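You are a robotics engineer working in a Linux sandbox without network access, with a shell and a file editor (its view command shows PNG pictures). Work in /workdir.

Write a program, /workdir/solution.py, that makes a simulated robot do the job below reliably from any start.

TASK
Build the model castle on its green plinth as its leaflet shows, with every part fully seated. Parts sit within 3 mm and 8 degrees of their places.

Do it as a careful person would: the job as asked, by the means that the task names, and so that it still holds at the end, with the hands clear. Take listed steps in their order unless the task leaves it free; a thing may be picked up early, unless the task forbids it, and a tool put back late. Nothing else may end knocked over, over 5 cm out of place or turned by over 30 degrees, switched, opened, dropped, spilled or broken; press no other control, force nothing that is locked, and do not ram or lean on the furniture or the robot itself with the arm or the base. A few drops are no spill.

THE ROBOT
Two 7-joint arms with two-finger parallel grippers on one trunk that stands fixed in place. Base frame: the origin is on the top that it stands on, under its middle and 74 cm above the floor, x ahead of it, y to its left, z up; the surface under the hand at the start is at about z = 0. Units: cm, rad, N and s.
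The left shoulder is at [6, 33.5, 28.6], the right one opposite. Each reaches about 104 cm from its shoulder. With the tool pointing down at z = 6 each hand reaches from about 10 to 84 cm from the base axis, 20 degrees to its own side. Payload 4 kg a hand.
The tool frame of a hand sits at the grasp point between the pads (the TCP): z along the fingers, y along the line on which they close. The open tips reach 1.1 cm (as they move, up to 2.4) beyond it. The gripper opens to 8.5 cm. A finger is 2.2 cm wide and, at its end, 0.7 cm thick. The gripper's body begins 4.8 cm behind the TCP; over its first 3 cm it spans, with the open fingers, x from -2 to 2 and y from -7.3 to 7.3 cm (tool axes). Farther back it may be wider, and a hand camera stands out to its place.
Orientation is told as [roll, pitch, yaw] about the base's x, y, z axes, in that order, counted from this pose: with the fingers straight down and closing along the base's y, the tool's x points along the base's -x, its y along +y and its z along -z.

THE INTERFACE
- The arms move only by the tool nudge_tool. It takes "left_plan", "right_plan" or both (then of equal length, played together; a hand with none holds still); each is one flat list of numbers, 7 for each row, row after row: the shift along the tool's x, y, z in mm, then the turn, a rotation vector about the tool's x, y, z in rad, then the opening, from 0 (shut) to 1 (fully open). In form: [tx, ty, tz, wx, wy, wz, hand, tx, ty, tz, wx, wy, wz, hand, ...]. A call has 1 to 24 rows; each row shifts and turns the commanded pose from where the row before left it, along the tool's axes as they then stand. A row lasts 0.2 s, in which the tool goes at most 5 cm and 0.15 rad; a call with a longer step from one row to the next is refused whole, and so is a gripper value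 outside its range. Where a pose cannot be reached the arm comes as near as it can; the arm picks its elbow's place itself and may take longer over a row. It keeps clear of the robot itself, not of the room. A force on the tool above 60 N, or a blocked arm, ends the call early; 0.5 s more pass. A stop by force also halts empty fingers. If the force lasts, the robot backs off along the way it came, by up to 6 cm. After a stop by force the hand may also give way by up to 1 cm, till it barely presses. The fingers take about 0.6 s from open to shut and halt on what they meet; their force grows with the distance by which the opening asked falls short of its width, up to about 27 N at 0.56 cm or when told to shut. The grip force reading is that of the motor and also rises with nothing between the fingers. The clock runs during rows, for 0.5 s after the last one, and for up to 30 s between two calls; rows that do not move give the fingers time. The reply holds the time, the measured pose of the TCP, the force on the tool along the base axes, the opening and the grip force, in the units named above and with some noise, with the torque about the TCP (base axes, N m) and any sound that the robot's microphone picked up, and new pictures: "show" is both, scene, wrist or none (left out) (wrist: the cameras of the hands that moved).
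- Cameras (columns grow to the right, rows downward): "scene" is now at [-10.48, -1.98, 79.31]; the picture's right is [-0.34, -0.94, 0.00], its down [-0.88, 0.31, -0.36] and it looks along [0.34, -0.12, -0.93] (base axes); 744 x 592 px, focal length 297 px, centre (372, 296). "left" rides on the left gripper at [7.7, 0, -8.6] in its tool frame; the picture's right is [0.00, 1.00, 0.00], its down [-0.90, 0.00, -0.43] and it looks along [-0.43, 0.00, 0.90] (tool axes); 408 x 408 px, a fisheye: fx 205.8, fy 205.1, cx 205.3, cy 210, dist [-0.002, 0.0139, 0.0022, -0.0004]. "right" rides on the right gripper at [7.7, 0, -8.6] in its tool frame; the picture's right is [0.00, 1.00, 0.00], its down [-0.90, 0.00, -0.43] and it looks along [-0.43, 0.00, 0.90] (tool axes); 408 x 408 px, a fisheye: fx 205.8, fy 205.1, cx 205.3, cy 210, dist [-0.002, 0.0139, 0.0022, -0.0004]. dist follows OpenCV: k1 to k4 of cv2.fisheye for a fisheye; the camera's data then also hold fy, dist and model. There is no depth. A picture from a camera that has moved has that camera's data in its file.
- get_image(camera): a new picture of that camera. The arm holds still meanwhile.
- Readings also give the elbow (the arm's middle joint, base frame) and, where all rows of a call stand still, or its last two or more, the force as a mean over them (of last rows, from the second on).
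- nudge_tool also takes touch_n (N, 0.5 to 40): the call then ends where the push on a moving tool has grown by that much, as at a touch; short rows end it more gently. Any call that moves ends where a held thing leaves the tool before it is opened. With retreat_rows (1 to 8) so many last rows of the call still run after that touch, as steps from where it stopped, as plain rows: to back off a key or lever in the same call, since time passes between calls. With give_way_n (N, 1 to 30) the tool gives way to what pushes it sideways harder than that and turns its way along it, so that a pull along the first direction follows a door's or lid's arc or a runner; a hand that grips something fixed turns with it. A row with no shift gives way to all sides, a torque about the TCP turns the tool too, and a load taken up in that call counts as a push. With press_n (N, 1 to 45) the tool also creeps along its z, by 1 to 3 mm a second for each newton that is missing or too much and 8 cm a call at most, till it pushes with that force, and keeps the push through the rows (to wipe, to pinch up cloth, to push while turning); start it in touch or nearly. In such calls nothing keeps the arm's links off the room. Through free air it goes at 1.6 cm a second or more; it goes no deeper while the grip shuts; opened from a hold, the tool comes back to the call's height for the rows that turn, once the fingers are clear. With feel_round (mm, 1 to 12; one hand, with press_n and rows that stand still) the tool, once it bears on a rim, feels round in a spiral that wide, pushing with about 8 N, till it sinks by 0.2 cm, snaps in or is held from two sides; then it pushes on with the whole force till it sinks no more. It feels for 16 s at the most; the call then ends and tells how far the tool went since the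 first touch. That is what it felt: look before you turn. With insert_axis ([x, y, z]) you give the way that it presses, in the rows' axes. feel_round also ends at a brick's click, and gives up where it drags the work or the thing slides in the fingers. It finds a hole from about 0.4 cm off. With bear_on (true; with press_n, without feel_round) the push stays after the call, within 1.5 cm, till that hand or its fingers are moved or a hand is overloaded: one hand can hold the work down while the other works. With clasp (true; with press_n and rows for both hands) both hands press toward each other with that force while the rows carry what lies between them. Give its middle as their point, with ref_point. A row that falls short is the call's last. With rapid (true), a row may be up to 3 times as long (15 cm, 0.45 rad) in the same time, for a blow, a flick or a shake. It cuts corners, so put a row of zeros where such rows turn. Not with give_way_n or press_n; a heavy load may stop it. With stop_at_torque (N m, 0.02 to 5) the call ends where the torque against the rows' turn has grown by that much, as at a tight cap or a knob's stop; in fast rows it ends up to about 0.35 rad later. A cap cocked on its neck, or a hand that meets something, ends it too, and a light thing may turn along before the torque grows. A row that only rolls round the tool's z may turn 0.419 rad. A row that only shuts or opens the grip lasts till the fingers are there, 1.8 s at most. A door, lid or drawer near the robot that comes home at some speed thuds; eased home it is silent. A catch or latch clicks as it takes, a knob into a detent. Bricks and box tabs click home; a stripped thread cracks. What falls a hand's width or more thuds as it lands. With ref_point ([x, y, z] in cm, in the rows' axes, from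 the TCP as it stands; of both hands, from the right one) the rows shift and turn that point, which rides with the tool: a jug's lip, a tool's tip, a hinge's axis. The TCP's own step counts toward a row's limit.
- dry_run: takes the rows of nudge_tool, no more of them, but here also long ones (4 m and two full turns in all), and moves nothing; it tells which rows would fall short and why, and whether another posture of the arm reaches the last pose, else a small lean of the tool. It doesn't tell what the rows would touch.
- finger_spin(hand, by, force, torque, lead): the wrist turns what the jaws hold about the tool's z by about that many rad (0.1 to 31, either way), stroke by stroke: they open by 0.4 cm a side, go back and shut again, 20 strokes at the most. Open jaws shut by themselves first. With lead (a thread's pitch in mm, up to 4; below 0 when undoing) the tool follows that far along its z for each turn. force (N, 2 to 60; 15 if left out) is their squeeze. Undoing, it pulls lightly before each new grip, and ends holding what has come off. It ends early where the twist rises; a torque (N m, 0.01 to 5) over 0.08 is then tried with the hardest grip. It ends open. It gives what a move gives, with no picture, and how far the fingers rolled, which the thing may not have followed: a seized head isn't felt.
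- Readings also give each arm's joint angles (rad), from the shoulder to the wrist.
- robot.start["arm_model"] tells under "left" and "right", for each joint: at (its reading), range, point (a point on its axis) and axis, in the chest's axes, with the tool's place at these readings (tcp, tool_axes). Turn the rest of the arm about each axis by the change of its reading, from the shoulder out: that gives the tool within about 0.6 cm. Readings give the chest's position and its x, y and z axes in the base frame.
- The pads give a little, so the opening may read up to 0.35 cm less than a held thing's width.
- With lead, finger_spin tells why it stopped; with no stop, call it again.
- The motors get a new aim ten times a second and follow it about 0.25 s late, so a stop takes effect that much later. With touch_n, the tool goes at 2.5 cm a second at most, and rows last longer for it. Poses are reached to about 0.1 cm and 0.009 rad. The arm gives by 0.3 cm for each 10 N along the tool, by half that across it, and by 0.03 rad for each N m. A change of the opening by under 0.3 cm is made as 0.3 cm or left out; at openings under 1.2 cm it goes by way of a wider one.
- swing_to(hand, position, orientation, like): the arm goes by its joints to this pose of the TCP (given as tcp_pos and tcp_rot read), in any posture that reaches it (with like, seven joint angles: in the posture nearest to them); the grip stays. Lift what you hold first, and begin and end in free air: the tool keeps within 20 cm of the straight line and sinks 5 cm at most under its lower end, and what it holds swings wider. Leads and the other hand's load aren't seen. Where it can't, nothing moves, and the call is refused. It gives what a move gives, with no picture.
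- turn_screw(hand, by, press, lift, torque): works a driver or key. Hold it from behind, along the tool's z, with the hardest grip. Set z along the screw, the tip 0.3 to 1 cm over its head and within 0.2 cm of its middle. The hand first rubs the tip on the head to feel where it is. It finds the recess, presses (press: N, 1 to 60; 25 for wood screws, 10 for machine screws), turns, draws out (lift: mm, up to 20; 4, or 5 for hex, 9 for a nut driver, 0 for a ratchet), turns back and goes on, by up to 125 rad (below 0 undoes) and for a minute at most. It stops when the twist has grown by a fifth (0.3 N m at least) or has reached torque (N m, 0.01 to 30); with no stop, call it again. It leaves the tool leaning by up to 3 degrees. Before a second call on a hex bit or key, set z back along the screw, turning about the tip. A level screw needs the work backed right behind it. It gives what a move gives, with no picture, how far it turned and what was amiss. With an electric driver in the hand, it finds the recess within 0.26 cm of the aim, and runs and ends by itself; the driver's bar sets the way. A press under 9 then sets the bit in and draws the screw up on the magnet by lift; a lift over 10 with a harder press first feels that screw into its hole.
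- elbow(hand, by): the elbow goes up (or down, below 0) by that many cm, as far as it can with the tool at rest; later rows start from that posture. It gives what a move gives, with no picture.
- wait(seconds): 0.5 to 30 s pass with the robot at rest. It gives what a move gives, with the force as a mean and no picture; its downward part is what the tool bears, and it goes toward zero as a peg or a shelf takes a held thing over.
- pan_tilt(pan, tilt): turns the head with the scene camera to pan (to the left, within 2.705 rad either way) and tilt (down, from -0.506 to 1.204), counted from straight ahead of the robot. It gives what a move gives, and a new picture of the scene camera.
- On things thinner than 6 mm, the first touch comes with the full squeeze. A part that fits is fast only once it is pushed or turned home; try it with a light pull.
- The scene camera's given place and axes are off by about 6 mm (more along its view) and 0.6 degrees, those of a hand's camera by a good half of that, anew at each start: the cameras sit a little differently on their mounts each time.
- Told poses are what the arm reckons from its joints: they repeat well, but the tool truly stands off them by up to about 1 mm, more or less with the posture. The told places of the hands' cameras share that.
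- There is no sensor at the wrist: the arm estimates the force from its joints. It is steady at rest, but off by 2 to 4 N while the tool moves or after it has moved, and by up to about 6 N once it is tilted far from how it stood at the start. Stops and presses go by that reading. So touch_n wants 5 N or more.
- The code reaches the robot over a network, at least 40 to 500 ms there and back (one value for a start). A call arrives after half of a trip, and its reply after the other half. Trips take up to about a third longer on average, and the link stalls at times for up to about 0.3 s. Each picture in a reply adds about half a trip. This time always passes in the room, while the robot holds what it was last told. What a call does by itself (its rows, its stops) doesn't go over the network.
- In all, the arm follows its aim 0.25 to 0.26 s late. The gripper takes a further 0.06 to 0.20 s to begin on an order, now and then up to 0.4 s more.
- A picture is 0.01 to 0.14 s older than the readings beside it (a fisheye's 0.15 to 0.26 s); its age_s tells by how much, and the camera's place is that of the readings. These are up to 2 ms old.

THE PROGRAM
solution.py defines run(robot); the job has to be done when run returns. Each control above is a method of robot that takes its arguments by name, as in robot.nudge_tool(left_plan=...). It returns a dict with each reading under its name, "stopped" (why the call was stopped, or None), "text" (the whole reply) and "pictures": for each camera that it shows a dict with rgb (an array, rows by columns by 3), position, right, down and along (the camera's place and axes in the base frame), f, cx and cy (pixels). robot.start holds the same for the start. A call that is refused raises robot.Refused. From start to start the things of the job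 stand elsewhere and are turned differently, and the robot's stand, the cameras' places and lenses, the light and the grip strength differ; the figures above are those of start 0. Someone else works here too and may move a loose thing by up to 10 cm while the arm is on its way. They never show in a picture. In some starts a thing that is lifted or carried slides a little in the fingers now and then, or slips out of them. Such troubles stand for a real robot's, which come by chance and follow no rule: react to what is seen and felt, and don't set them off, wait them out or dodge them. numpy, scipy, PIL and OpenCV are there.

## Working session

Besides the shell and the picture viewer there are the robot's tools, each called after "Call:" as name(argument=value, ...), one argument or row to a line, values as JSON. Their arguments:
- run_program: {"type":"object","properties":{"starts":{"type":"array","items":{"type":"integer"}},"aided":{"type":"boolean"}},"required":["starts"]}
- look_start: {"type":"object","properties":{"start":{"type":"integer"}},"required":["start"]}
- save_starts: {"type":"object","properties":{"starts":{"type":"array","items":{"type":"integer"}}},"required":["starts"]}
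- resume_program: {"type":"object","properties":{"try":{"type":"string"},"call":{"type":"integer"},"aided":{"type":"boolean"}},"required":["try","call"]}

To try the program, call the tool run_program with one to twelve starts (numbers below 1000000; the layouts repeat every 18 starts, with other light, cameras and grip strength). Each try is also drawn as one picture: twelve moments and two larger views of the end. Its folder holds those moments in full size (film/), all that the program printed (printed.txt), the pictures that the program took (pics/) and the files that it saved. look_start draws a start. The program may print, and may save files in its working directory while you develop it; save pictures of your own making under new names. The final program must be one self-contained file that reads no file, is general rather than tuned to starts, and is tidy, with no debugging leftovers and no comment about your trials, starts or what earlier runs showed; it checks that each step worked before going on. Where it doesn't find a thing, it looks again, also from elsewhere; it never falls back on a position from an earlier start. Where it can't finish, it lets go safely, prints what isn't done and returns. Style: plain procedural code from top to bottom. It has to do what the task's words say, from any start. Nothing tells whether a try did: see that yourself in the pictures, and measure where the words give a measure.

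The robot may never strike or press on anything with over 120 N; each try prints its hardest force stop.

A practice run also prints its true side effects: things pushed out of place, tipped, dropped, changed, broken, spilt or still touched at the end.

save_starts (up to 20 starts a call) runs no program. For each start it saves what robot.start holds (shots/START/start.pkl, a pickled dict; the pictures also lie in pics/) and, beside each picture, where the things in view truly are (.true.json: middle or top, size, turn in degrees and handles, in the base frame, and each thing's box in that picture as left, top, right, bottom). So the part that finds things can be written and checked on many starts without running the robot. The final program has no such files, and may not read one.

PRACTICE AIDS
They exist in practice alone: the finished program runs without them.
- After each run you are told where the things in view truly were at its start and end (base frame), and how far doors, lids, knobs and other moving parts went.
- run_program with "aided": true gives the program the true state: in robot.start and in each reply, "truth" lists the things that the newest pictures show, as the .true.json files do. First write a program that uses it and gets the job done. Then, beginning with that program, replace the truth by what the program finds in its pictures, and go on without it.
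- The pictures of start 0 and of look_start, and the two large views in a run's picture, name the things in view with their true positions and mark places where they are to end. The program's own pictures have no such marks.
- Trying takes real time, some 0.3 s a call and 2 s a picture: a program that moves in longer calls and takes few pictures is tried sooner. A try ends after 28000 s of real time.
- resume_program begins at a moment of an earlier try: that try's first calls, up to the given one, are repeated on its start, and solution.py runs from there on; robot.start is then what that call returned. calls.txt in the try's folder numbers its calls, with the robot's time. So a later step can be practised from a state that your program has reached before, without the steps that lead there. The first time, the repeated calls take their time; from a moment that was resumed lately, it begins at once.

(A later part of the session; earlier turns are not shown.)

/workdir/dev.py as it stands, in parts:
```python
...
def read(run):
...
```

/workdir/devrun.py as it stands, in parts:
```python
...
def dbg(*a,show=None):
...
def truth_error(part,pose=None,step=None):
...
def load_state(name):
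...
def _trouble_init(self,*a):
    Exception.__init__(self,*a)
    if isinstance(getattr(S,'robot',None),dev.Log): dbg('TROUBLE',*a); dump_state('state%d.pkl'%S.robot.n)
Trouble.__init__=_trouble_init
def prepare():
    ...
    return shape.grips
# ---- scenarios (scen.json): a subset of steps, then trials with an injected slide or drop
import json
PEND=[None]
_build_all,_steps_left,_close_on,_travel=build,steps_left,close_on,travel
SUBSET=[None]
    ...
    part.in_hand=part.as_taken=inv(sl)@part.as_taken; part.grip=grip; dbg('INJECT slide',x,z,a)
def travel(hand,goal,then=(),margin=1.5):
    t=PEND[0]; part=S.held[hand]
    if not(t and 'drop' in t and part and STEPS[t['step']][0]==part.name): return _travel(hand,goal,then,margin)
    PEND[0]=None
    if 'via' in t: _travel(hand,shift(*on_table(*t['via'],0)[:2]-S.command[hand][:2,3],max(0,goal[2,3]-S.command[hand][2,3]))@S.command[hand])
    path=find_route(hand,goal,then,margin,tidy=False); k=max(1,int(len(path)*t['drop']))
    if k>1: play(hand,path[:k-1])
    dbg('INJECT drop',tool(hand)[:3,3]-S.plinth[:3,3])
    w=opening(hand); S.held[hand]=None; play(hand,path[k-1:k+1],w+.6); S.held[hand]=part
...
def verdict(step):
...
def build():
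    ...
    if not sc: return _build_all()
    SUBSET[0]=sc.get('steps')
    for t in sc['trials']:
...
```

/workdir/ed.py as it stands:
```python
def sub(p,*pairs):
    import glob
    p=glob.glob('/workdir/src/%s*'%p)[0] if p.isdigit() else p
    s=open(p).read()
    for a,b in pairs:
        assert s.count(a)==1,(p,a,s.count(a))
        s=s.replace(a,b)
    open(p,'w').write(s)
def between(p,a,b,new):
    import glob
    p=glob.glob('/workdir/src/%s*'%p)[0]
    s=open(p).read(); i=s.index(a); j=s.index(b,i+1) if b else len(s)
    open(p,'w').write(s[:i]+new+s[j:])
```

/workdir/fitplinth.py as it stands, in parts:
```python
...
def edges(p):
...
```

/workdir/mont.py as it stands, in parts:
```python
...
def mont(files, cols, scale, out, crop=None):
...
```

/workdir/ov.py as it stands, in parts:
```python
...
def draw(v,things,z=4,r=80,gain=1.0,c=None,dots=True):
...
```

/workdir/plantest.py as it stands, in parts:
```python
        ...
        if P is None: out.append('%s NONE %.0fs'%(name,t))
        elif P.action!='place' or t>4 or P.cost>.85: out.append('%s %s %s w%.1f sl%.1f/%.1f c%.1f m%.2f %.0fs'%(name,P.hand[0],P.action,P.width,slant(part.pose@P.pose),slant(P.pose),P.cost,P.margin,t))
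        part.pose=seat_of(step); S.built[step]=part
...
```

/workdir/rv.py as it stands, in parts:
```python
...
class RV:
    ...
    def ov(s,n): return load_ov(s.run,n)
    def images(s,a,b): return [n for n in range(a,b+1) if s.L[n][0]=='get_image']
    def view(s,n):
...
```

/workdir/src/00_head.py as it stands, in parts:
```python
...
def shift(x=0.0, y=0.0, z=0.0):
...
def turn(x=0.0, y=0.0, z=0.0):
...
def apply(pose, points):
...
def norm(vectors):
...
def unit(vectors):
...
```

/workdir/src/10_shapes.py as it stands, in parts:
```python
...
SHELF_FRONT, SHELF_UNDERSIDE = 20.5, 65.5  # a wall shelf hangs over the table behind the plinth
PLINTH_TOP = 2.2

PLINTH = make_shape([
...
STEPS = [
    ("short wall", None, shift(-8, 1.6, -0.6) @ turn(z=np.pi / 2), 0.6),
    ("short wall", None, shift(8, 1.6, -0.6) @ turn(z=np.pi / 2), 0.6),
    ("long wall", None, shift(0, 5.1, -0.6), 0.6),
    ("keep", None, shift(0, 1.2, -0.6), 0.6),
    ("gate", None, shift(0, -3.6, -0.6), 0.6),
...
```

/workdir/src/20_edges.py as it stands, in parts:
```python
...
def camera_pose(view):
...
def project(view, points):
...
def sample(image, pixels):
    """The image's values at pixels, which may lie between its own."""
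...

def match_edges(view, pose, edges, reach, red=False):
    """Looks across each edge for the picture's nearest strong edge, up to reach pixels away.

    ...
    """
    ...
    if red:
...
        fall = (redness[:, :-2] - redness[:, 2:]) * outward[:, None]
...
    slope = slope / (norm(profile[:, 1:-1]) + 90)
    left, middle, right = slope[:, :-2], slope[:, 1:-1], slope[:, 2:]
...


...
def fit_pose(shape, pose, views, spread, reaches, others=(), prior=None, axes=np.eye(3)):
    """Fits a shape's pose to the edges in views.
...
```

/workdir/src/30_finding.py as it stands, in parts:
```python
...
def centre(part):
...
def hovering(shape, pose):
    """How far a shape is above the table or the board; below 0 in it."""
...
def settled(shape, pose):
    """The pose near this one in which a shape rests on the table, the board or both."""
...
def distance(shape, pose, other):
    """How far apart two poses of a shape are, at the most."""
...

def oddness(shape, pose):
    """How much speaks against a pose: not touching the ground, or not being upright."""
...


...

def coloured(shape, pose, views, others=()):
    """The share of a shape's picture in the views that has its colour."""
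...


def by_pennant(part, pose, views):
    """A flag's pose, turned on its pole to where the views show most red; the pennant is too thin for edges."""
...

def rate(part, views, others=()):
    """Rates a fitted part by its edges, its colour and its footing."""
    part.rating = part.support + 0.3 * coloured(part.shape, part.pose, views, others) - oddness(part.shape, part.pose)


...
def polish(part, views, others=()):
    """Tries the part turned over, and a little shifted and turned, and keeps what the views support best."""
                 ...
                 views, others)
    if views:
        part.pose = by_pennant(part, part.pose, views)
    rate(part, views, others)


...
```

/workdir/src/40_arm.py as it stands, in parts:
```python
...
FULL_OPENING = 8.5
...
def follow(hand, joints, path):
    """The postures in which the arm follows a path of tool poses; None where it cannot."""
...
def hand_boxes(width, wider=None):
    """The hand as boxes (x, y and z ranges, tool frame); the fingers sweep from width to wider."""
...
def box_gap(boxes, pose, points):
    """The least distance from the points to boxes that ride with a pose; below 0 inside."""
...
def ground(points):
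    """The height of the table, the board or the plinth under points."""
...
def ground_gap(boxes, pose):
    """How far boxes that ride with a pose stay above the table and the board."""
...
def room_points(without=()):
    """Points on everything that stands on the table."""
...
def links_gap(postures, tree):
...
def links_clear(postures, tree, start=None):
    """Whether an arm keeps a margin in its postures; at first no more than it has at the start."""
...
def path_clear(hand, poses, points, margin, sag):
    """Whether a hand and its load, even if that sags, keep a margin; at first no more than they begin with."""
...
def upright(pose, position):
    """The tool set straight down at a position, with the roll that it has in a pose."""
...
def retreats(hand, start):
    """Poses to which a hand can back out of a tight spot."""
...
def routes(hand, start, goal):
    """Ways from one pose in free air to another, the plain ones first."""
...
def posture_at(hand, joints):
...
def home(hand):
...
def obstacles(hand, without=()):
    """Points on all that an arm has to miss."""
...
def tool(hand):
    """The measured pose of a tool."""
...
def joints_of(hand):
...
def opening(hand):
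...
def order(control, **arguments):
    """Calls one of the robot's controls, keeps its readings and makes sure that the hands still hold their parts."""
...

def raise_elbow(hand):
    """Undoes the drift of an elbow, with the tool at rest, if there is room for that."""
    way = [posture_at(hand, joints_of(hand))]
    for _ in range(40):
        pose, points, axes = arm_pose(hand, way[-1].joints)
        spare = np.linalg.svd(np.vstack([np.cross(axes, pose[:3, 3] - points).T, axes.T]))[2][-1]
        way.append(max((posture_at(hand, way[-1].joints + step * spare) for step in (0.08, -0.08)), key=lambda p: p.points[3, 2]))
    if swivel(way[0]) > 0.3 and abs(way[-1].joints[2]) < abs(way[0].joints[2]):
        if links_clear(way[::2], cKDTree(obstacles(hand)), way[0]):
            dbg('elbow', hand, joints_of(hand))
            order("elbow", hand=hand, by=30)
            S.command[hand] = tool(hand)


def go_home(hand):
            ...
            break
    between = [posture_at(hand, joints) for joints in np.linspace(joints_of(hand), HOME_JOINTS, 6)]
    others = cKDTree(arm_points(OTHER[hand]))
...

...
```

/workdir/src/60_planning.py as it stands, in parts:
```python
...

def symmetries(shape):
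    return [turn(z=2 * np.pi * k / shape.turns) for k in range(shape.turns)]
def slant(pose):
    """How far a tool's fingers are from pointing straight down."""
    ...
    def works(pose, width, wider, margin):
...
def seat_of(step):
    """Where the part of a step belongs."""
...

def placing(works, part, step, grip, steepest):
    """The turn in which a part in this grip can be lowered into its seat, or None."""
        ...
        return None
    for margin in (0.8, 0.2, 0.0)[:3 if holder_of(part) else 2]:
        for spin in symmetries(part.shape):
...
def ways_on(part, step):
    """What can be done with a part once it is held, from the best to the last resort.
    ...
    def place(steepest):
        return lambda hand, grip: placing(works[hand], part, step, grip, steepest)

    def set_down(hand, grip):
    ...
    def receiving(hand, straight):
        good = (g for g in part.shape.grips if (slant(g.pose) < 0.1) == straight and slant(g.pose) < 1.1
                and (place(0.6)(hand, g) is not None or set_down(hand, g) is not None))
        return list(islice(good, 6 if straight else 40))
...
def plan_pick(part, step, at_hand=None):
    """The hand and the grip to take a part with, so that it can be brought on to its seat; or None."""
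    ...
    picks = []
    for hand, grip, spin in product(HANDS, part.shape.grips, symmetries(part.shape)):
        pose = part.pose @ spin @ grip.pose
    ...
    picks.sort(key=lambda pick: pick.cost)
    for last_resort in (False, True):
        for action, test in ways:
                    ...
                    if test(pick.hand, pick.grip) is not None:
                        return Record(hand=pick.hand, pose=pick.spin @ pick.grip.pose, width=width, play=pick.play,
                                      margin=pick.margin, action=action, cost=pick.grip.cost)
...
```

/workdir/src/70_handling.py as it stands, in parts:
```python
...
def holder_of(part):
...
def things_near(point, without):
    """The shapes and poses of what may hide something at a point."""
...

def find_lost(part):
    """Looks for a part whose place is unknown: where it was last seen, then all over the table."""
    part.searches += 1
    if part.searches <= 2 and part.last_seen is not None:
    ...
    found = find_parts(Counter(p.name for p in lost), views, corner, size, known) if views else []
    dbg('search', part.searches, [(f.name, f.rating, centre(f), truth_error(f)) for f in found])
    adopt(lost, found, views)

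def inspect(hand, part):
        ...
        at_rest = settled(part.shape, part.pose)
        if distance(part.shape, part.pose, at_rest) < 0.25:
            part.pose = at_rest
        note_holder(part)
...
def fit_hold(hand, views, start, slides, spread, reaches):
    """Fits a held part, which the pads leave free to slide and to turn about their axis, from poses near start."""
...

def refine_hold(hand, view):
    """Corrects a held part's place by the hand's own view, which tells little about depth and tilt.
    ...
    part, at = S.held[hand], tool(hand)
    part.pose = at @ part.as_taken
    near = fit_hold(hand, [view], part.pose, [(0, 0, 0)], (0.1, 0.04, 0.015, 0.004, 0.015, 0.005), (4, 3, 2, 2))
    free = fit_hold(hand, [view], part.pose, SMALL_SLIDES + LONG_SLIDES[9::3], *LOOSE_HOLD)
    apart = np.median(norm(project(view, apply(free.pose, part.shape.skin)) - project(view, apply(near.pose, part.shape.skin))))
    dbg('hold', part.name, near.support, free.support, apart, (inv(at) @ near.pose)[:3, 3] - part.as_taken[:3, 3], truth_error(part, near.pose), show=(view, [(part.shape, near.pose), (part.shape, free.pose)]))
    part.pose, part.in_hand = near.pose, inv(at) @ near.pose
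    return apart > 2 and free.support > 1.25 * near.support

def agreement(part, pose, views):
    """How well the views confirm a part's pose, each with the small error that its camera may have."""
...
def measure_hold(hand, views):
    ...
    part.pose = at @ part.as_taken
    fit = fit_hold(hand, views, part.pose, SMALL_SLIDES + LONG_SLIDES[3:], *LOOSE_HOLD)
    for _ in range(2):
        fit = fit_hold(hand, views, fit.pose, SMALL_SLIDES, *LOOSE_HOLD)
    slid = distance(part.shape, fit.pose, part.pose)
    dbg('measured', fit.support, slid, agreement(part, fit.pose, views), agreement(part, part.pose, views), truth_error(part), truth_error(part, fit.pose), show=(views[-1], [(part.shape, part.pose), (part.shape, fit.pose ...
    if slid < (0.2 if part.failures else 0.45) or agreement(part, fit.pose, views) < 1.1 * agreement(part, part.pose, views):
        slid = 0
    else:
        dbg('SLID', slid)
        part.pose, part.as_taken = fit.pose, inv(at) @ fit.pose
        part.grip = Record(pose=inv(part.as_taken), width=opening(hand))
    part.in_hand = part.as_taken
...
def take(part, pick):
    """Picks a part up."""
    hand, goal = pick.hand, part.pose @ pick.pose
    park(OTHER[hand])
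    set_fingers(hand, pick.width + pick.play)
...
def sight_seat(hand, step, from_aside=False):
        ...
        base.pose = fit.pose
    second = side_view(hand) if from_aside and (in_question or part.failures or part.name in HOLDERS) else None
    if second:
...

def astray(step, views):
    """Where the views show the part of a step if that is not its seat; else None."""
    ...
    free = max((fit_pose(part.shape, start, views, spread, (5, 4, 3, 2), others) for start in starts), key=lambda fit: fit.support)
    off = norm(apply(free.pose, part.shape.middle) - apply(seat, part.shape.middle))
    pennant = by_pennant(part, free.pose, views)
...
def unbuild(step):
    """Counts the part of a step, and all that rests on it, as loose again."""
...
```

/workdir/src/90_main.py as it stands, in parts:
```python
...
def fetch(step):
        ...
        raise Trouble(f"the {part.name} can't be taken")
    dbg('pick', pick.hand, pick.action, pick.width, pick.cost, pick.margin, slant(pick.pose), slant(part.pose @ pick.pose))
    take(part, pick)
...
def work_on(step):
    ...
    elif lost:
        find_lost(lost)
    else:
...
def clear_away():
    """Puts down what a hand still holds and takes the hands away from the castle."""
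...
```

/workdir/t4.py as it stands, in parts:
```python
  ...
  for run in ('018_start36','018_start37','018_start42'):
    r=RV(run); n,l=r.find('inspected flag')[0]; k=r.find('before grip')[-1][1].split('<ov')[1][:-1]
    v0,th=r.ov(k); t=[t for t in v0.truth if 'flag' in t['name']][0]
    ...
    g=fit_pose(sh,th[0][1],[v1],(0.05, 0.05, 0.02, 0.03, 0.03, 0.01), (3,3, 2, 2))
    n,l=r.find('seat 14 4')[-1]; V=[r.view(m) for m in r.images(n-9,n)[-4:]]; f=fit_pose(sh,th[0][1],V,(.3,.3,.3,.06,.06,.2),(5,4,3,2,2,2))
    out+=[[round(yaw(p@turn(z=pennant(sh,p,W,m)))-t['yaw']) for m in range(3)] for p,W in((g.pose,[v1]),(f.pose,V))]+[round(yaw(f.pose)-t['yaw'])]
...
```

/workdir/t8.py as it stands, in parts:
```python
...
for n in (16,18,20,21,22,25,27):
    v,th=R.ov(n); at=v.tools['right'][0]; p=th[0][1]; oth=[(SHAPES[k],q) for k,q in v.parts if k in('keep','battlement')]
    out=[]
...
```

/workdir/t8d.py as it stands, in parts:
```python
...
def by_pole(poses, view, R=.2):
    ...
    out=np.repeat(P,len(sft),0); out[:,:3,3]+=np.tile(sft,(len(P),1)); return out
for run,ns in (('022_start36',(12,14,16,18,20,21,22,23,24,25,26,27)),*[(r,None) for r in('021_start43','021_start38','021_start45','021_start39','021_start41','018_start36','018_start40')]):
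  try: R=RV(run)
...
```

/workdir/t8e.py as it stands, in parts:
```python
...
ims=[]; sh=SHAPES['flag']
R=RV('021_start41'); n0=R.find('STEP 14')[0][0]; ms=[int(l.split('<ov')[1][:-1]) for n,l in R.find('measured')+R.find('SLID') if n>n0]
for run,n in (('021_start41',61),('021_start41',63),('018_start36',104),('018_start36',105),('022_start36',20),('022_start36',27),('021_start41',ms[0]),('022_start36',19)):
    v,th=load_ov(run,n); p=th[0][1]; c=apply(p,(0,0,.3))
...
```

View /workdir/v/ov.png

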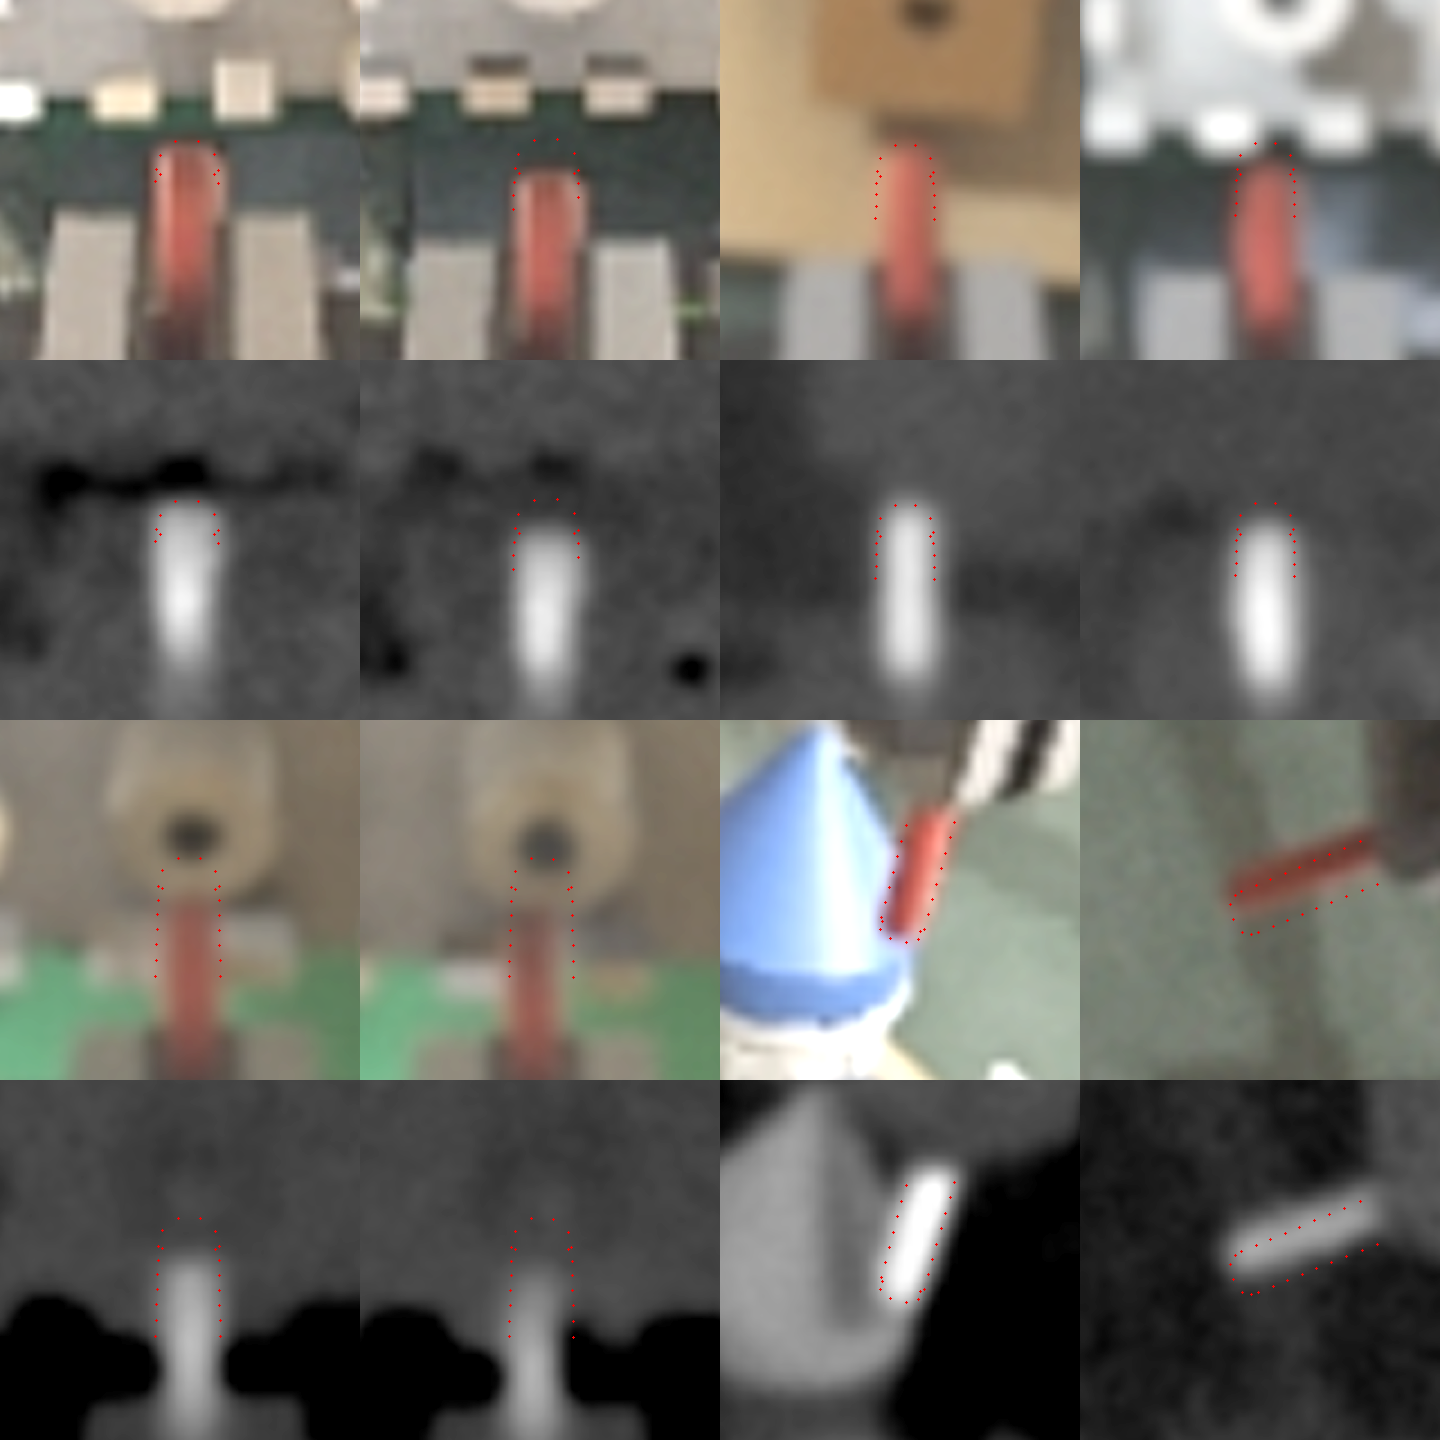

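```bash
cd /workdir; cat > e3.py <<'EOF'
from ed import *
sub('20',
('''def match_edges(''','''def redness(rgb):
    return np.minimum(rgb @ np.float32([1, -2, 1]), rgb @ np.float32([2, -2, 0])).clip(0)


def match_edges('''),
('''        redness, outward = profile @ (2, -4, 2), np.sign((apply(pose, edges[2]) - pose[:3, 3]) * rates @ np.ones(3))
        fall = (redness[:, :-2] - redness[:, 2:]) * outward[:, None]
        slope = np.maximum(fall, 0) * np.clip(ndimage.maximum_filter1d(redness, 7)[:, 1:-1] / 20 - 0.8, 0, 1)
''','''        level, outward = np.maximum(redness(profile), 6), np.sign((edges[2] @ pose[:3, :3].T * rates).sum(1))
        slope = 3 * np.maximum((level[:, :-2] - level[:, 2:]) * outward[:, None], 0)
'''))
between('30','def oddness','def coloured','''def oddness(shape, pose, others):
    """How much speaks against a pose: resting neither on the ground nor on another thing, or not being upright."""
    gap = hovering(shape, pose)
    if gap < 0 and ground(apply(pose, shape.middle)) == PLINTH_TOP:
        gap = min(gap + POCKET_DEPTH, 0)
    if gap > 0.25 and others:
        points = np.vstack([apply(at, other.skin) for other, at in others])
        gap = min(gap, cKDTree(points).query(apply(pose, shape.skin), distance_upper_bound=gap)[0].min())
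    return 0.3 * max(abs(gap) - 0.25, 0) + 0.03 * (pose[2, 2] < 0.7)


def best_fit(part, starts, views, others=()):
    """Fits a part from several poses, as they are and as they would settle, and keeps the best."""
    shape = part.shape
    at_rest = [settled(shape, start) for start in starts]
    starts = at_rest + [a for a, b in zip(starts, at_rest) if norm(a[:3, 2] - b[:3, 2]) > 0.08 or abs(a - b)[2, 3] > 0.45]
    fits = [fit_pose(shape, start, views, (0.4, 0.4, 0.15, 0.06, 0.06, 0.2), (5, 4, 3, 2), others) for start in starts]
    best = max(fits, key=lambda fit: fit.support + 0.3 * coloured(shape, fit.pose, views, others) - oddness(shape, fit.pose, others))
    part.pose, part.support = best.pose, best.support


''')
sub('10',("PLINTH_TOP = 2.2\n","PLINTH_TOP, POCKET_DEPTH = 2.2, 0.6\n"))
sub('30',
("views, others) - oddness(part.shape, part.pose)","views, others) - oddness(part.shape, part.pose, others)"),
('''def rate(part''','''def by_lattice(pose, views):
    """A portcullis's pose, turned over if the views show its bars at the end where its plain band should be."""
    x, z = np.meshgrid(np.arange(-15, 15) * 0.13, np.arange(0.1, 1.2, 0.15))

    def bars(pose):
        rows = [sample(view.smooth, project(view, apply(pose, np.dstack([x, 0 * x, z])))).sum(-1) for view in views]
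        return abs((np.array(rows) * np.exp(2j * np.pi * x / 0.65)).sum(-1)).sum()

    return max(pose, pose @ shift(z=7.3) @ turn(y=np.pi), key=bars)


def rate(part'''),
('''    if views:
        part.pose = by_pennant(part, part.pose, views)
''','''    if views and part.name == "portcullis" and part.pose[2, 2] < 0.9:
        pose = by_lattice(part.pose, views)
        best_fit(part, [pose @ shift(z=z) for z in (0, 0.7, -0.7)], views, others)
    if views:
        part.pose = by_pennant(part, part.pose, views)
'''))
sub('70',
('''def refine_hold(''','''def by_pole(hand, view, *ranges):
    """A held flag's pose: where a view best shows its red pole and the pole's end.

    The ranges tell how far it may have moved along the tool's x, y and z, and turned about its y.
    """
    at, red = tool(hand), redness(view.smooth)
    moves = np.array(list(product(*ranges)))
    poses = np.tile(np.eye(4), (len(moves), 1, 1))
    poses[:, :3, :3], poses[:, :3, 3] = Rotation.from_rotvec(moves[:, 3:] * (0, 1, 0)).as_matrix(), moves[:, :3]
    poses = at @ poses @ S.held[hand].as_taken
    tips, axes = poses[:, :3, 3], poses[:, :3, 2]
    across = np.cross(axes, unit(tips - camera_pose(view)[:3, 3]))
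    sine = norm(across)[:, None]
    pole, end = tips + axes * np.arange(0.2, 3, 0.3)[:, None, None], tips - axes * 0.14 * np.sqrt(sine ** -2 - 1)
    middle, left, right = (sample(red, project(view, pole + unit(across) * aside)).sum(0) for aside in (0, 0.4, -0.4))
    within, beyond = (sample(red, project(view, end + axes / sine * along)) for along in (0.2, -0.2))
    return poses[np.argmax(((2 * middle - left - right) / 8 + within - beyond) / (1 + moves[:, 0] ** 2))]


def refine_hold('''),
('''    part.pose = at @ part.as_taken
    near = fit_hold(''','''    part.pose = at @ part.as_taken
    if part.name == "flag":
        part.pose = by_pole(hand, view, np.arange(-0.8, 0.81, 0.02), np.arange(-0.14, 0.15, 0.02), [0], [0])
        part.in_hand = inv(at) @ part.pose
        dbg('hold flag', part.in_hand[:3, 3] - part.as_taken[:3, 3], truth_error(part), show=(view, [(part.shape, part.pose)]))
        return True
    near = fit_hold('''),
('''    fit = fit_hold(hand, views, part.pose, SMALL_SLIDES + LONG_SLIDES[3:], *LOOSE_HOLD)
    for _ in range(2):
        fit = fit_hold(hand, views, fit.pose, SMALL_SLIDES, *LOOSE_HOLD)
    slid = distance(part.shape, fit.pose, part.pose)
    dbg('measured', fit.support, slid, agreement(part, fit.pose, views), agreement(part, part.pose, views), truth_error(part), truth_error(part, fit.pose), show=(views[-1], [(part.shape, part.pose), (part.shape, fit.pose)]))
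    if slid < (0.2 if part.failures else 0.45) or agreement(part, fit.pose, views) < 1.1 * agreement(part, part.pose, views):
        slid = 0
    else:
        dbg('SLID', slid)
        part.pose, part.as_taken = fit.pose, inv(at) @ fit.pose
''','''    if part.name == "flag" and abs(part.pose[:3, 2] @ at[:3, 2]) > 0.6 and part.pose[2, 2] > 0.9:
        pose = by_pole(hand, views[-1], np.arange(-1, 1.01, 0.05), [0], np.arange(-0.6, 2.8, 0.08), np.arange(-0.3, 0.31, 0.02))
        sure = True
    else:
        pose = part.pose
        for slides in (SMALL_SLIDES + LONG_SLIDES[3:], SMALL_SLIDES, SMALL_SLIDES):
            pose = fit_hold(hand, views, pose, slides, *LOOSE_HOLD).pose
        sure = agreement(part, pose, views) > max(1.1 * agreement(part, part.pose, views), 0.3)
    slid = distance(part.shape, pose, part.pose)
    dbg('measured', slid, agreement(part, pose, views), agreement(part, part.pose, views), truth_error(part), truth_error(part, pose), show=(views[-1], [(part.shape, part.pose), (part.shape, pose)]))
    slid *= sure and slid > (0.2 if part.failures else 0.45)
    if slid:
        dbg('SLID', slid)
        part.pose, part.as_taken = pose, inv(at) @ pose
'''),
('''        if distance(part.shape, part.pose, at_rest) < 0.25:
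''','''        if distance(part.shape, part.pose, at_rest) < (0.4 if -0.35 < hovering(part.shape, part.pose) < 0 else 0.25):
'''),
('''    hand, goal = pick.hand, part.pose @ pick.pose
''','''    part.pose = part.pose @ pick.spin
    hand, goal = pick.hand, part.pose @ pick.pose
'''),
("if from_aside and (in_question or part.failures or part.name in HOLDERS)","if from_aside and (in_question or part.failures or part.name in HOLDERS)"))
sub('60',
('''def placing(works, part, step, grip, steepest):''','''def placing(works, part, step, grip, steepest, margins=(0.8, 0.2)):'''),
('''    for margin in (0.8, 0.2, 0.0)[:3 if holder_of(part) else 2]:''','''    for margin in margins:'''),
('''        return lambda hand, grip: placing(works[hand], part, step, grip, steepest)
''','''        margins = (0.8, 0.2, 0.0) if holder_of(part) else (0.8, 0.2)
        return lambda hand, grip: placing(works[hand], part, step, grip, steepest, margins)
'''),
('''(place(0.6)(hand, g) is not None or''','''(placing(works[hand], part, step, g, 0.6) is not None or'''),
('''Record(hand=pick.hand, pose=pick.spin @ pick.grip.pose, width=width, play=pick.play,''','''Record(hand=pick.hand, spin=pick.spin, pose=pick.grip.pose, width=width, play=pick.play,'''))
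sub('90',("slant(part.pose @ pick.pose))","slant(part.pose @ pick.spin @ pick.pose))"))
EOF
python3 e3.py; sed -i 's/part.pose@P.pose/part.pose@P.spin@P.pose/' plantest.py; cat > t9.py <<'EOF'
from rv import *
np.set_printoptions(precision=2,suppress=True,linewidth=200)
D.dbg=lambda *a,**k:None
prepare(); load_state('runs/022_start47/state532.pkl')
for h in HANDS: print(h,tool(h)[:3,3],tool(h)[:3,2],joints_of(h),opening(h),S.held[h] and S.held[h].name)
hand='right'; points=obstacles(hand); tree=cKDTree(points); now=posture_at(hand,joints_of(hand)); now.pose=S.command[hand]
print('gap',box_gap(hand_boxes(opening(hand)),now.pose,points),links_gap([now],tree))
for goal in (posture_at(hand,PARKED_JOINTS).pose,home(hand).pose,*retreats(hand,now.pose)):
    out=[]
    for path in routes(hand,now.pose,goal):
        P=follow(hand,now.joints,path)
        out.append('f' if not P else 'l' if not links_clear(P,tree,now) else 'p' if not path_clear(hand,[now.pose,*path],points,1.5,0) else 'OK')
    print(''.join(out))
EOF
python3 t9.py; grep -v "plinth\|base\|elbow\|recheck" runs/022_start47/dbg.txt | awk '$1>480' | cut -c1-150 | head -8; python3 -c "
import dev
L=dev.read('runs/022_start47')
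for i in range(524,len(L)): print(i,L[i][0],[k for k in L[i][1]],L[i][2].get('stopped'),L[i][2].get('right_tcp_pos'),L[i][2].get('left_tcp_pos'))"
```

```text
left [ 32.09 -11.98  25.34] [ 0.   -0.72 -0.69] [ 0.42  0.32 -0.37  2.05 -1.18  0.49  0.27] 0.4 portcullis
right [ 32.12 -26.9   36.36] [ 0.    0.71 -0.71] [-1.42  0.1  -0.94  1.92 -0.6   1.58  2.17] 4.84 None
gap 3.0 4.630033837229604
ffffffffffffpffpffpffffffff
pffpffpffpffpffpffpfflfflff
lfflfflfflfflfflfflfflfflff
lfflfflfflfflfflfflfflfflff
 490 1237 | seat 4 4 0.47 0.48 0.09 0.12 0.31 0 T[-0.02 -0.00 -0.05] yaw-0 tilt 0/0 <ov35>
 503 1270 | search 1 ((portcullis 0.58 [41.50 -11.03 1.44] T[-0.10 0.07 -0.06] yaw-1 tilt 98/96))
 510 1285 | inspected portcullis 3 0.56 0.45 [-0.01 -0.02 -0.07] T[-0.11 0.05 -0.14] yaw-1 tilt 97/96
 510 1285 | pick right hand over 4.20 0.95 0.60 1.57 0.13
 513 1292 | before grip 0.52 0.62 [0.010 -0.051 0.001] T[-0.10 -0.00 -0.13] yaw-1 tilt 97/96 <ov36>
 516 1298 | closed 0.12 False 4.16 4.20 (0.90 -0.10 1.30)
 517 1302 | action hand over
 524 1323 | measured 0.50 0.24 0.50 0.44 T[-0.05 0.11 -0.07] yaw+1 tilt 45/44 T[0.01 0.01 0.02] yaw+1 tilt 44/44 <ov37>
524 get_image ['camera'] None None None
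525 nudge_tool ['left_plan'] None [32.04, -16.92, 23.6] [32.21, -9.11, 28.12]
526 nudge_tool ['left_plan', 'touch_n'] None [32.04, -16.92, 23.6] [32.08, -12.0, 25.34]
527 nudge_tool ['left_plan'] None [32.04, -16.83, 23.54] [32.04, -12.09, 25.47]
528 nudge_tool ['right_plan'] None [32.05, -16.97, 23.61] [32.1, -11.97, 25.35]
529 nudge_tool ['right_plan'] None [32.05, -20.49, 27.11] [32.1, -11.97, 25.34]
530 elbow ['hand', 'by'] None [32.04, -20.47, 27.11] [32.1, -11.98, 25.36]
531 nudge_tool ['right_plan'] None [32.07, -20.5, 30.01] [32.11, -11.98, 25.34]
532 nudge_tool ['right_plan'] None [32.12, -26.9, 36.36] [32.09, -11.98, 25.34]
```

```bash
cd /workdir; cat > e4.py <<'EOF'
from ed import *
between('40',"    between = [posture_at","def travel(",'''    raise_elbow(hand)
    points, now = obstacles(hand), joints_of(hand)
    for joints in (HOME_JOINTS, PARKED_JOINTS) if abs(now - HOME_JOINTS).max() > 0.15 else ():
        way = [posture_at(hand, between) for between in np.linspace(now, joints, 12)]
        if links_clear(way, cKDTree(points), way[0]) and path_clear(hand, [p.pose for p in way], points, 2.9, SAG):
            angles = Rotation.from_matrix((way[-1].pose @ turn(y=-np.pi))[:3, :3]).as_euler("xyz")
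            dbg('swing', hand, joints_of(hand), joints)
            with suppress(Trouble):
                order("swing_to", hand=hand, position=way[-1].pose[:3, 3].tolist(), orientation=angles.tolist(), like=joints.tolist())
            S.command[hand] = tool(hand)
            return


''')
sub('60',
('''def symmetries(''','''def grips_for(part):
    """A part's grips; a flag that has fallen over can also be held by its pole with the pads level."""
    shape = part.shape
    if part.name != "flag" or part.pose[2, 2] > 0.9:
        return shape.grips
    level = turn(z=np.arctan2(-part.pose[2, 0], part.pose[2, 1]))
    rolled = [Record(pose=level @ grip.pose, width=grip.width, cost=grip.cost) for grip in shape.grips]
    return shape.grips + [grip for grip in rolled if box_gap(hand_boxes(grip.width + 0.2), grip.pose, shape.skin) > 0.05]


def symmetries('''),
("product(HANDS, part.shape.grips, symmetries(part.shape)):","product(HANDS, grips_for(part), symmetries(part.shape)):"))
sub('70',
('''def find_lost(part):
    """Looks for a part whose place is unknown: where it was last seen, then all over the table."""
''','''def on_seat(part, step, views):
    """What the views show of a part on or about the seat of a step."""
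    seat = seat_of(step)
    find, others = Record(name=part.name, shape=part.shape), things_near(seat[:3, 3], part)
    fit = fit_about(part.shape, seat, views, others)
    find.pose, find.support = fit.pose, fit.support
    rate(find, views, others)
    return find


def find_lost(part, step):
    """Looks for a part whose place is unknown: where it was last seen, then all over the table."""
'''),
('''    dbg('search', part.searches, [(f.name, f.rating, centre(f), truth_error(f)) for f in found])
''','''    if part.name == STEPS[step][0] and not any(find.name == part.name and find.rating > GOOD_RATING for find in found):
        seated = on_seat(part, step, views)
        dbg('on seat', seated.rating, seated.support)
        if seated.rating > max([0.5] + [find.rating for find in found if find.name == part.name]):
            found = [seated] + [find for find in found if find.name != part.name]
    dbg('search', part.searches, [(f.name, f.rating, centre(f), truth_error(f)) for f in found])
'''))
between('70','def astray(','    off = norm(apply(free.pose','''def fit_about(shape, seat, views, others):
    """The best fit of a part that may have come to rest over its seat, beside it or askew."""
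    starts = [seat, shift(z=0.6) @ seat] + [seat @ shift(z=0.3) @ turn(*lean) for lean in np.vstack([np.eye(3), -np.eye(3)]) * 0.12]
    spread = (0.08, 0.08, 0.3, 0.05, 0.05, 0.05)
    if len(views) > 2:
        spread = (0.3, 0.3, 0.3, 0.1, 0.1, 0.1)
        starts += [seat @ shift(*aside, 0.5) for aside in ((0.8, 0), (-0.8, 0), (0, 0.8), (0, -0.8))]
    return max((fit_pose(shape, start, views, spread, (5, 4, 3, 2), others) for start in starts), key=lambda fit: fit.support)


def astray(step, views):
    """Where the views show the part of a step if that is not its seat; else None."""
    part, seat = S.built[step], seat_of(step)
    others = things_near(centre(part), part)
    seated = fit_pose(part.shape, seat, views, (0.05, 0.05, 0.02, 0.004, 0.004, 0.01), (3, 2, 2), others)
    free = fit_about(part.shape, seat, views, others)
    limit, least = (0.35, 0.3) if len(views) > 2 else (0.28, 0.2)
''')
sub('90',("find_lost(lost)","find_lost(lost, step)"))
EOF
python3 e4.py; cat > t7.py <<'EOF'
from rv import *
import sys
np.set_printoptions(precision=2,suppress=True,linewidth=200)
D.dbg=lambda *a,**k:None
prepare()
for f,name,step in (('021_start46/state802','flag',14),('022_start40/state255','flag',14),('022_start47/state297','portcullis',5),('022_start47/state307','portcullis',5),('022_start48/state297','portcullis',5)):
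    load_state('runs/%s.pkl'%f); S.dead_ends=[]
    part=[p for p in S.parts if p.name==name][0]; t=time.time()
    at_rest=settled(part.shape,part.pose); d=distance(part.shape,at_rest,part.pose)
    if d<.4: part.pose=at_rest
    P=plan_pick(part,step)
    print(f,'hover %.2f d %.2f'%(hovering(part.shape,part.pose),d),P and (P.hand,P.action,P.width,P.margin,round(P.cost,2),round(slant(part.pose@P.spin@P.pose),2)),'%.0fs'%(time.time()-t))
EOF
python3 t7.py; cat > t10.py <<'EOF'
# flag supports with red edges: inspection views, seat checks, false places
from rv import *
D.dbg=lambda *a,**k:None
sh=SHAPES['flag']
for run in ('022_start36','022_start40','021_start43','021_start38','021_start45','021_start39','021_start41','021_start46'):
    R=RV(run); out=[]
    for n,l in R.find('before grip')[-1:]+R.find('seat 14')[:2]:
        v,th=R.ov(int(l.split('<ov')[1][:-1]))
        if th[0][0] is not sh: continue
        oth=[(SHAPES[k],q) for k,q in v.parts if k in('keep','battlement')]
        V=[v] if 'seat 14 4' not in l else [R.view(k) for k in R.images(n-14,n)[-4:]]
        f=fit_pose(sh,th[0][1],V,(0.05, 0.05, 0.02, 0.004, 0.004, 0.01),(3,2,2),oth)
        out.append('%s %s->%.2f c%.2f'%(l[12:21],l[12:].split()[2 if 'before' in l else 3],f.support,coloured(sh,f.pose,V,oth)))
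    for n,l in R.find('inspected flag')[:2]:
        V=[R.view(k) for k in R.images(n-12,n)[-3:]]; T=[t for t in V[-1].truth if 'flag' in t['name']]
        if not T or T[0]['tilt']>10: continue
        p=Record(name='flag',shape=sh,pose=shift(*T[0]['centre'])@turn(z=np.radians(T[0]['yaw']))@shift(*-sh.middle)); polish(p,V)
        out.append('insp %s->%.2f %.2f e%.2f'%(l[12:].split()[3:5],p.rating,p.support,norm(centre(p)-T[0]['centre'])))
    print(run,'; '.join(out))
EOF
python3 t10.py
```

```text
021_start46/state802 hover 0.00 d 0.00 ('right', 'hand over', 0.5, 0.15, np.float64(1.01), np.float64(0.0)) 1s
022_start40/state255 hover -0.04 d 1.31 None 3s
022_start47/state297 hover 0.00 d 0.25 ('left', 'hand over', 4.2, 0.15, np.float64(0.97), np.float64(0.52)) 4s
022_start47/state307 hover 0.00 d 0.00 ('left', 'hand over', 4.2, 0.15, np.float64(0.97), np.float64(0.52)) 4s
022_start48/state297 hover 0.00 d 0.00 ('right', 'hand over', 4.2, 0.15, np.float64(0.95), np.float64(0.0)) 2s
022_start36 before gr 0.28->0.41 c1.11; seat 14 1 0.44->0.32 c1.13; seat 14 4 0.43->0.43 c1.14; insp ['0.77', '0.34']->0.68 0.33 e0.04; insp ['0.52', '0.57']->0.00 0.00 e8.61
022_start40 before gr 0.48->0.46 c1.15; insp ['0.82', '0.40']->0.77 0.40 e0.10
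021_start43 before gr 0.43->0.41 c1.27; seat 14 1 0.43->0.39 c1.32; seat 14 4 0.52->0.50 c1.36; insp ['0.79', '0.39']->0.78 0.40 e0.08
021_start38 before gr 0.44->0.41 c1.26; insp ['0.85', '0.44']->0.77 0.38 e0.15
021_start45 before gr 0.45->0.42 c1.26; insp ['0.87', '0.45']->0.78 0.41 e0.14
021_start39 before gr 0.37->0.42 c1.24; insp ['0.83', '0.40']->0.73 0.35 e0.19
021_start41 before gr 0.44->0.43 c1.20; insp ['0.84', '0.42']->0.76 0.40 e0.10
021_start46 before gr 0.47->0.43 c1.23; insp ['0.85', '0.43']->0.72 0.37 e0.05
```

```bash
cd /workdir; cat > t11.py <<'EOF'
from rv import *
np.set_printoptions(precision=2,suppress=True,linewidth=200)
D.dbg=lambda *a,**k:None
prepare(); R=RV('022_start40'); load_state('runs/022_start40/state255.pkl'); rd=S.reading
part=[p for p in S.parts if p.name=='flag'][0]; H=S.holders[1]
mont([draw(R.view(n),[(part.shape,part.pose),(H.shape,H.pose)],z=5,r=45,gain=1.3) for n in R.images(245,255)[-3:]],3,1,'v/ov.png'); S.reading=rd
print(part.pose,H.pose[:3,3]); S.dead_ends=[]
works,ways=ways_on(part,14); n=0
pts=room_points([part])
for g in sorted(grips_for(part),key=lambda g:g.cost):
    pose=part.pose@g.pose
    if slant(pose)<1.15:
        b=hand_boxes(g.width,g.width+.7); gg=ground_gap(b,pose); bg=box_gap(b,pose,pts)
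        if gg>-.15 and bg>0.05 and n<12: n+=1; print('c%.2f sl%.2f gg%.2f bg%.2f'%(g.cost,slant(pose),gg,bg),g.pose[:3,3],'%.2f'%slant(g.pose),[works[h](pose,g.width,g.width+.7,.15) for h in HANDS],[[f(h,g) is not None for a,f in ways[3:]] for h in HANDS])
EOF
python3 t11.py
```

```text
[[  0.64   0.6    0.48  40.59]
 [  0.07   0.58  -0.81 -17.43]
 [ -0.76   0.56   0.33   1.08]
 [  0.     0.     0.     1.  ]] [ 41.58 -22.6    0.9 ]
c0.43 sl0.18 gg0.10 bg0.60 [-1.37  1.    2.82] 1.05 [True, True] [[False, False], [False, False]]
c0.43 sl0.18 gg0.10 bg0.60 [-1.37  1.    2.82] 1.05 [True, True] [[False, False], [False, False]]
```

View /workdir/v/ov.png

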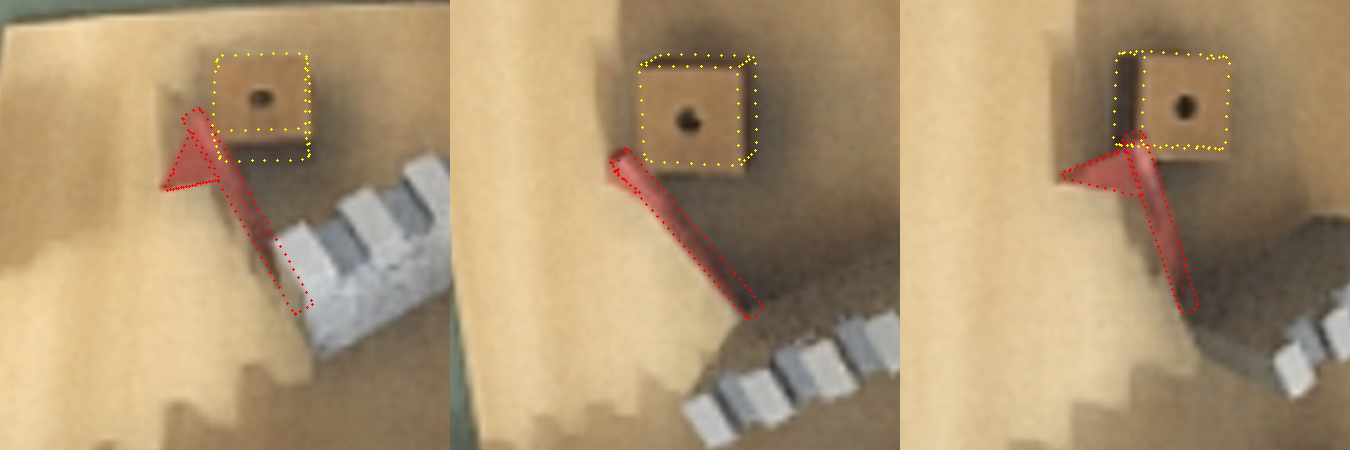

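```bash
cd /workdir; cat > e5.py <<'EOF'
from ed import *
between('60',"    for last_resort in (False, True):",None,'''    anyhow = [("lay aside", lambda hand, grip: True)]
    for last_resort, choices in ((False, ways), (True, ways), (False, anyhow), (True, anyhow)):
        for action, test in choices:
            dead_ends = set()
            for pick in picks:
                key, width = (pick.hand, id(pick.grip)), pick.grip.width
                if key in dead_ends or (pick.margin < 0.2 or pick.grip.cost > 1.0) != last_resort:
                    continue
                if action in ("place", "set down") and slant(pick.grip.pose) > 1.15:
                    continue
                if works[pick.hand](pick.pose, width, min(width + pick.play, FULL_OPENING), pick.margin):
                    if test(pick.hand, pick.grip) is not None:
                        return Record(hand=pick.hand, spin=pick.spin, pose=pick.grip.pose, width=width, play=pick.play,
                                      margin=pick.margin, action=action, cost=pick.grip.cost + (choices is anyhow))
                    dead_ends.add(key)
    return None
''')
s=open('devrun.py').read()
i=s.index("    SUBSET[0]=sc.get('steps')")
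s=s[:i]+'''    bad=set(); global work_on
    def limited(step,real=work_on):
        if len(TROUBLES)>=4 and len(set(TROUBLES[-4:]))==1: raise GiveUp
        real(step)
    work_on=limited
    for t in sc['trials']:
        if STEPS[t['step']][1] in bad: bad.add(t['step']); continue
        if t['step'] in S.built: unbuild(t['step'])
        SUBSET[0]=[s for s in sc['steps'] if s<=t['step'] and s not in bad]; n=S.robot.n; PEND[0]=t; TROUBLES.clear()
        try: _build_all()
        except GiveUp: pass
        dbg('TRIAL',t,S.robot.n-n,verdict(t['step']))
        if t['step'] not in S.built:
            bad.add(t['step']); clear_away()
class GiveUp(Exception): pass
TROUBLES=[]
_check_castle=check_castle
def check_castle(hand,steps):
    if SUBSET[0] is not None and sys._getframe(1).f_code.co_name=='work_on' and SUBSET[0][-1]!=14: return
    _check_castle(hand,steps)
'''
s=s.replace("dbg('TROUBLE',*a); dump_state","dbg('TROUBLE',*a); TROUBLES.append(a[0]); dump_state")
open('devrun.py','w').write(s)
import json,random
random.seed(1)
sc={str(st):dict(steps=list(range(15)),trials=[dict(step=k,drop=round(random.uniform(.2,.9),2)) for k in range(15)]) for st in (37,40,47,48)}
json.dump(sc,open('scen.json','w'))
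EOF
python3 e5.py; python3 t7.py | head -2; timeout 300 python3 t3.py 3 7
```

```text
021_start46/state802 hover 0.00 d 0.00 ('right', 'hand over', 0.5, 0.15, np.float64(1.01), np.float64(0.0)) 1s
022_start40/state255 hover -0.04 d 1.31 ('right', 'lay aside', 0.5, 0.15, np.float64(1.43), np.float64(0.18)) 3s
3 [30.  2.] [6, 39, 3, 3, 2, 3, 3, 3, 3, 2, 3, 2, 3, 3, 2, 3, 3, 3] [0.5 0.3] [0.7 0.3] 1796 1 38 21
7 [26. 12.] [6, 37, 3, 3, 2, 2, 3, 3, 3, 3, 3, 2, 3, 2, 3, 3, 3, 3] [0.5 0.2] [0.7 0.3] 1900 2 32 25
```

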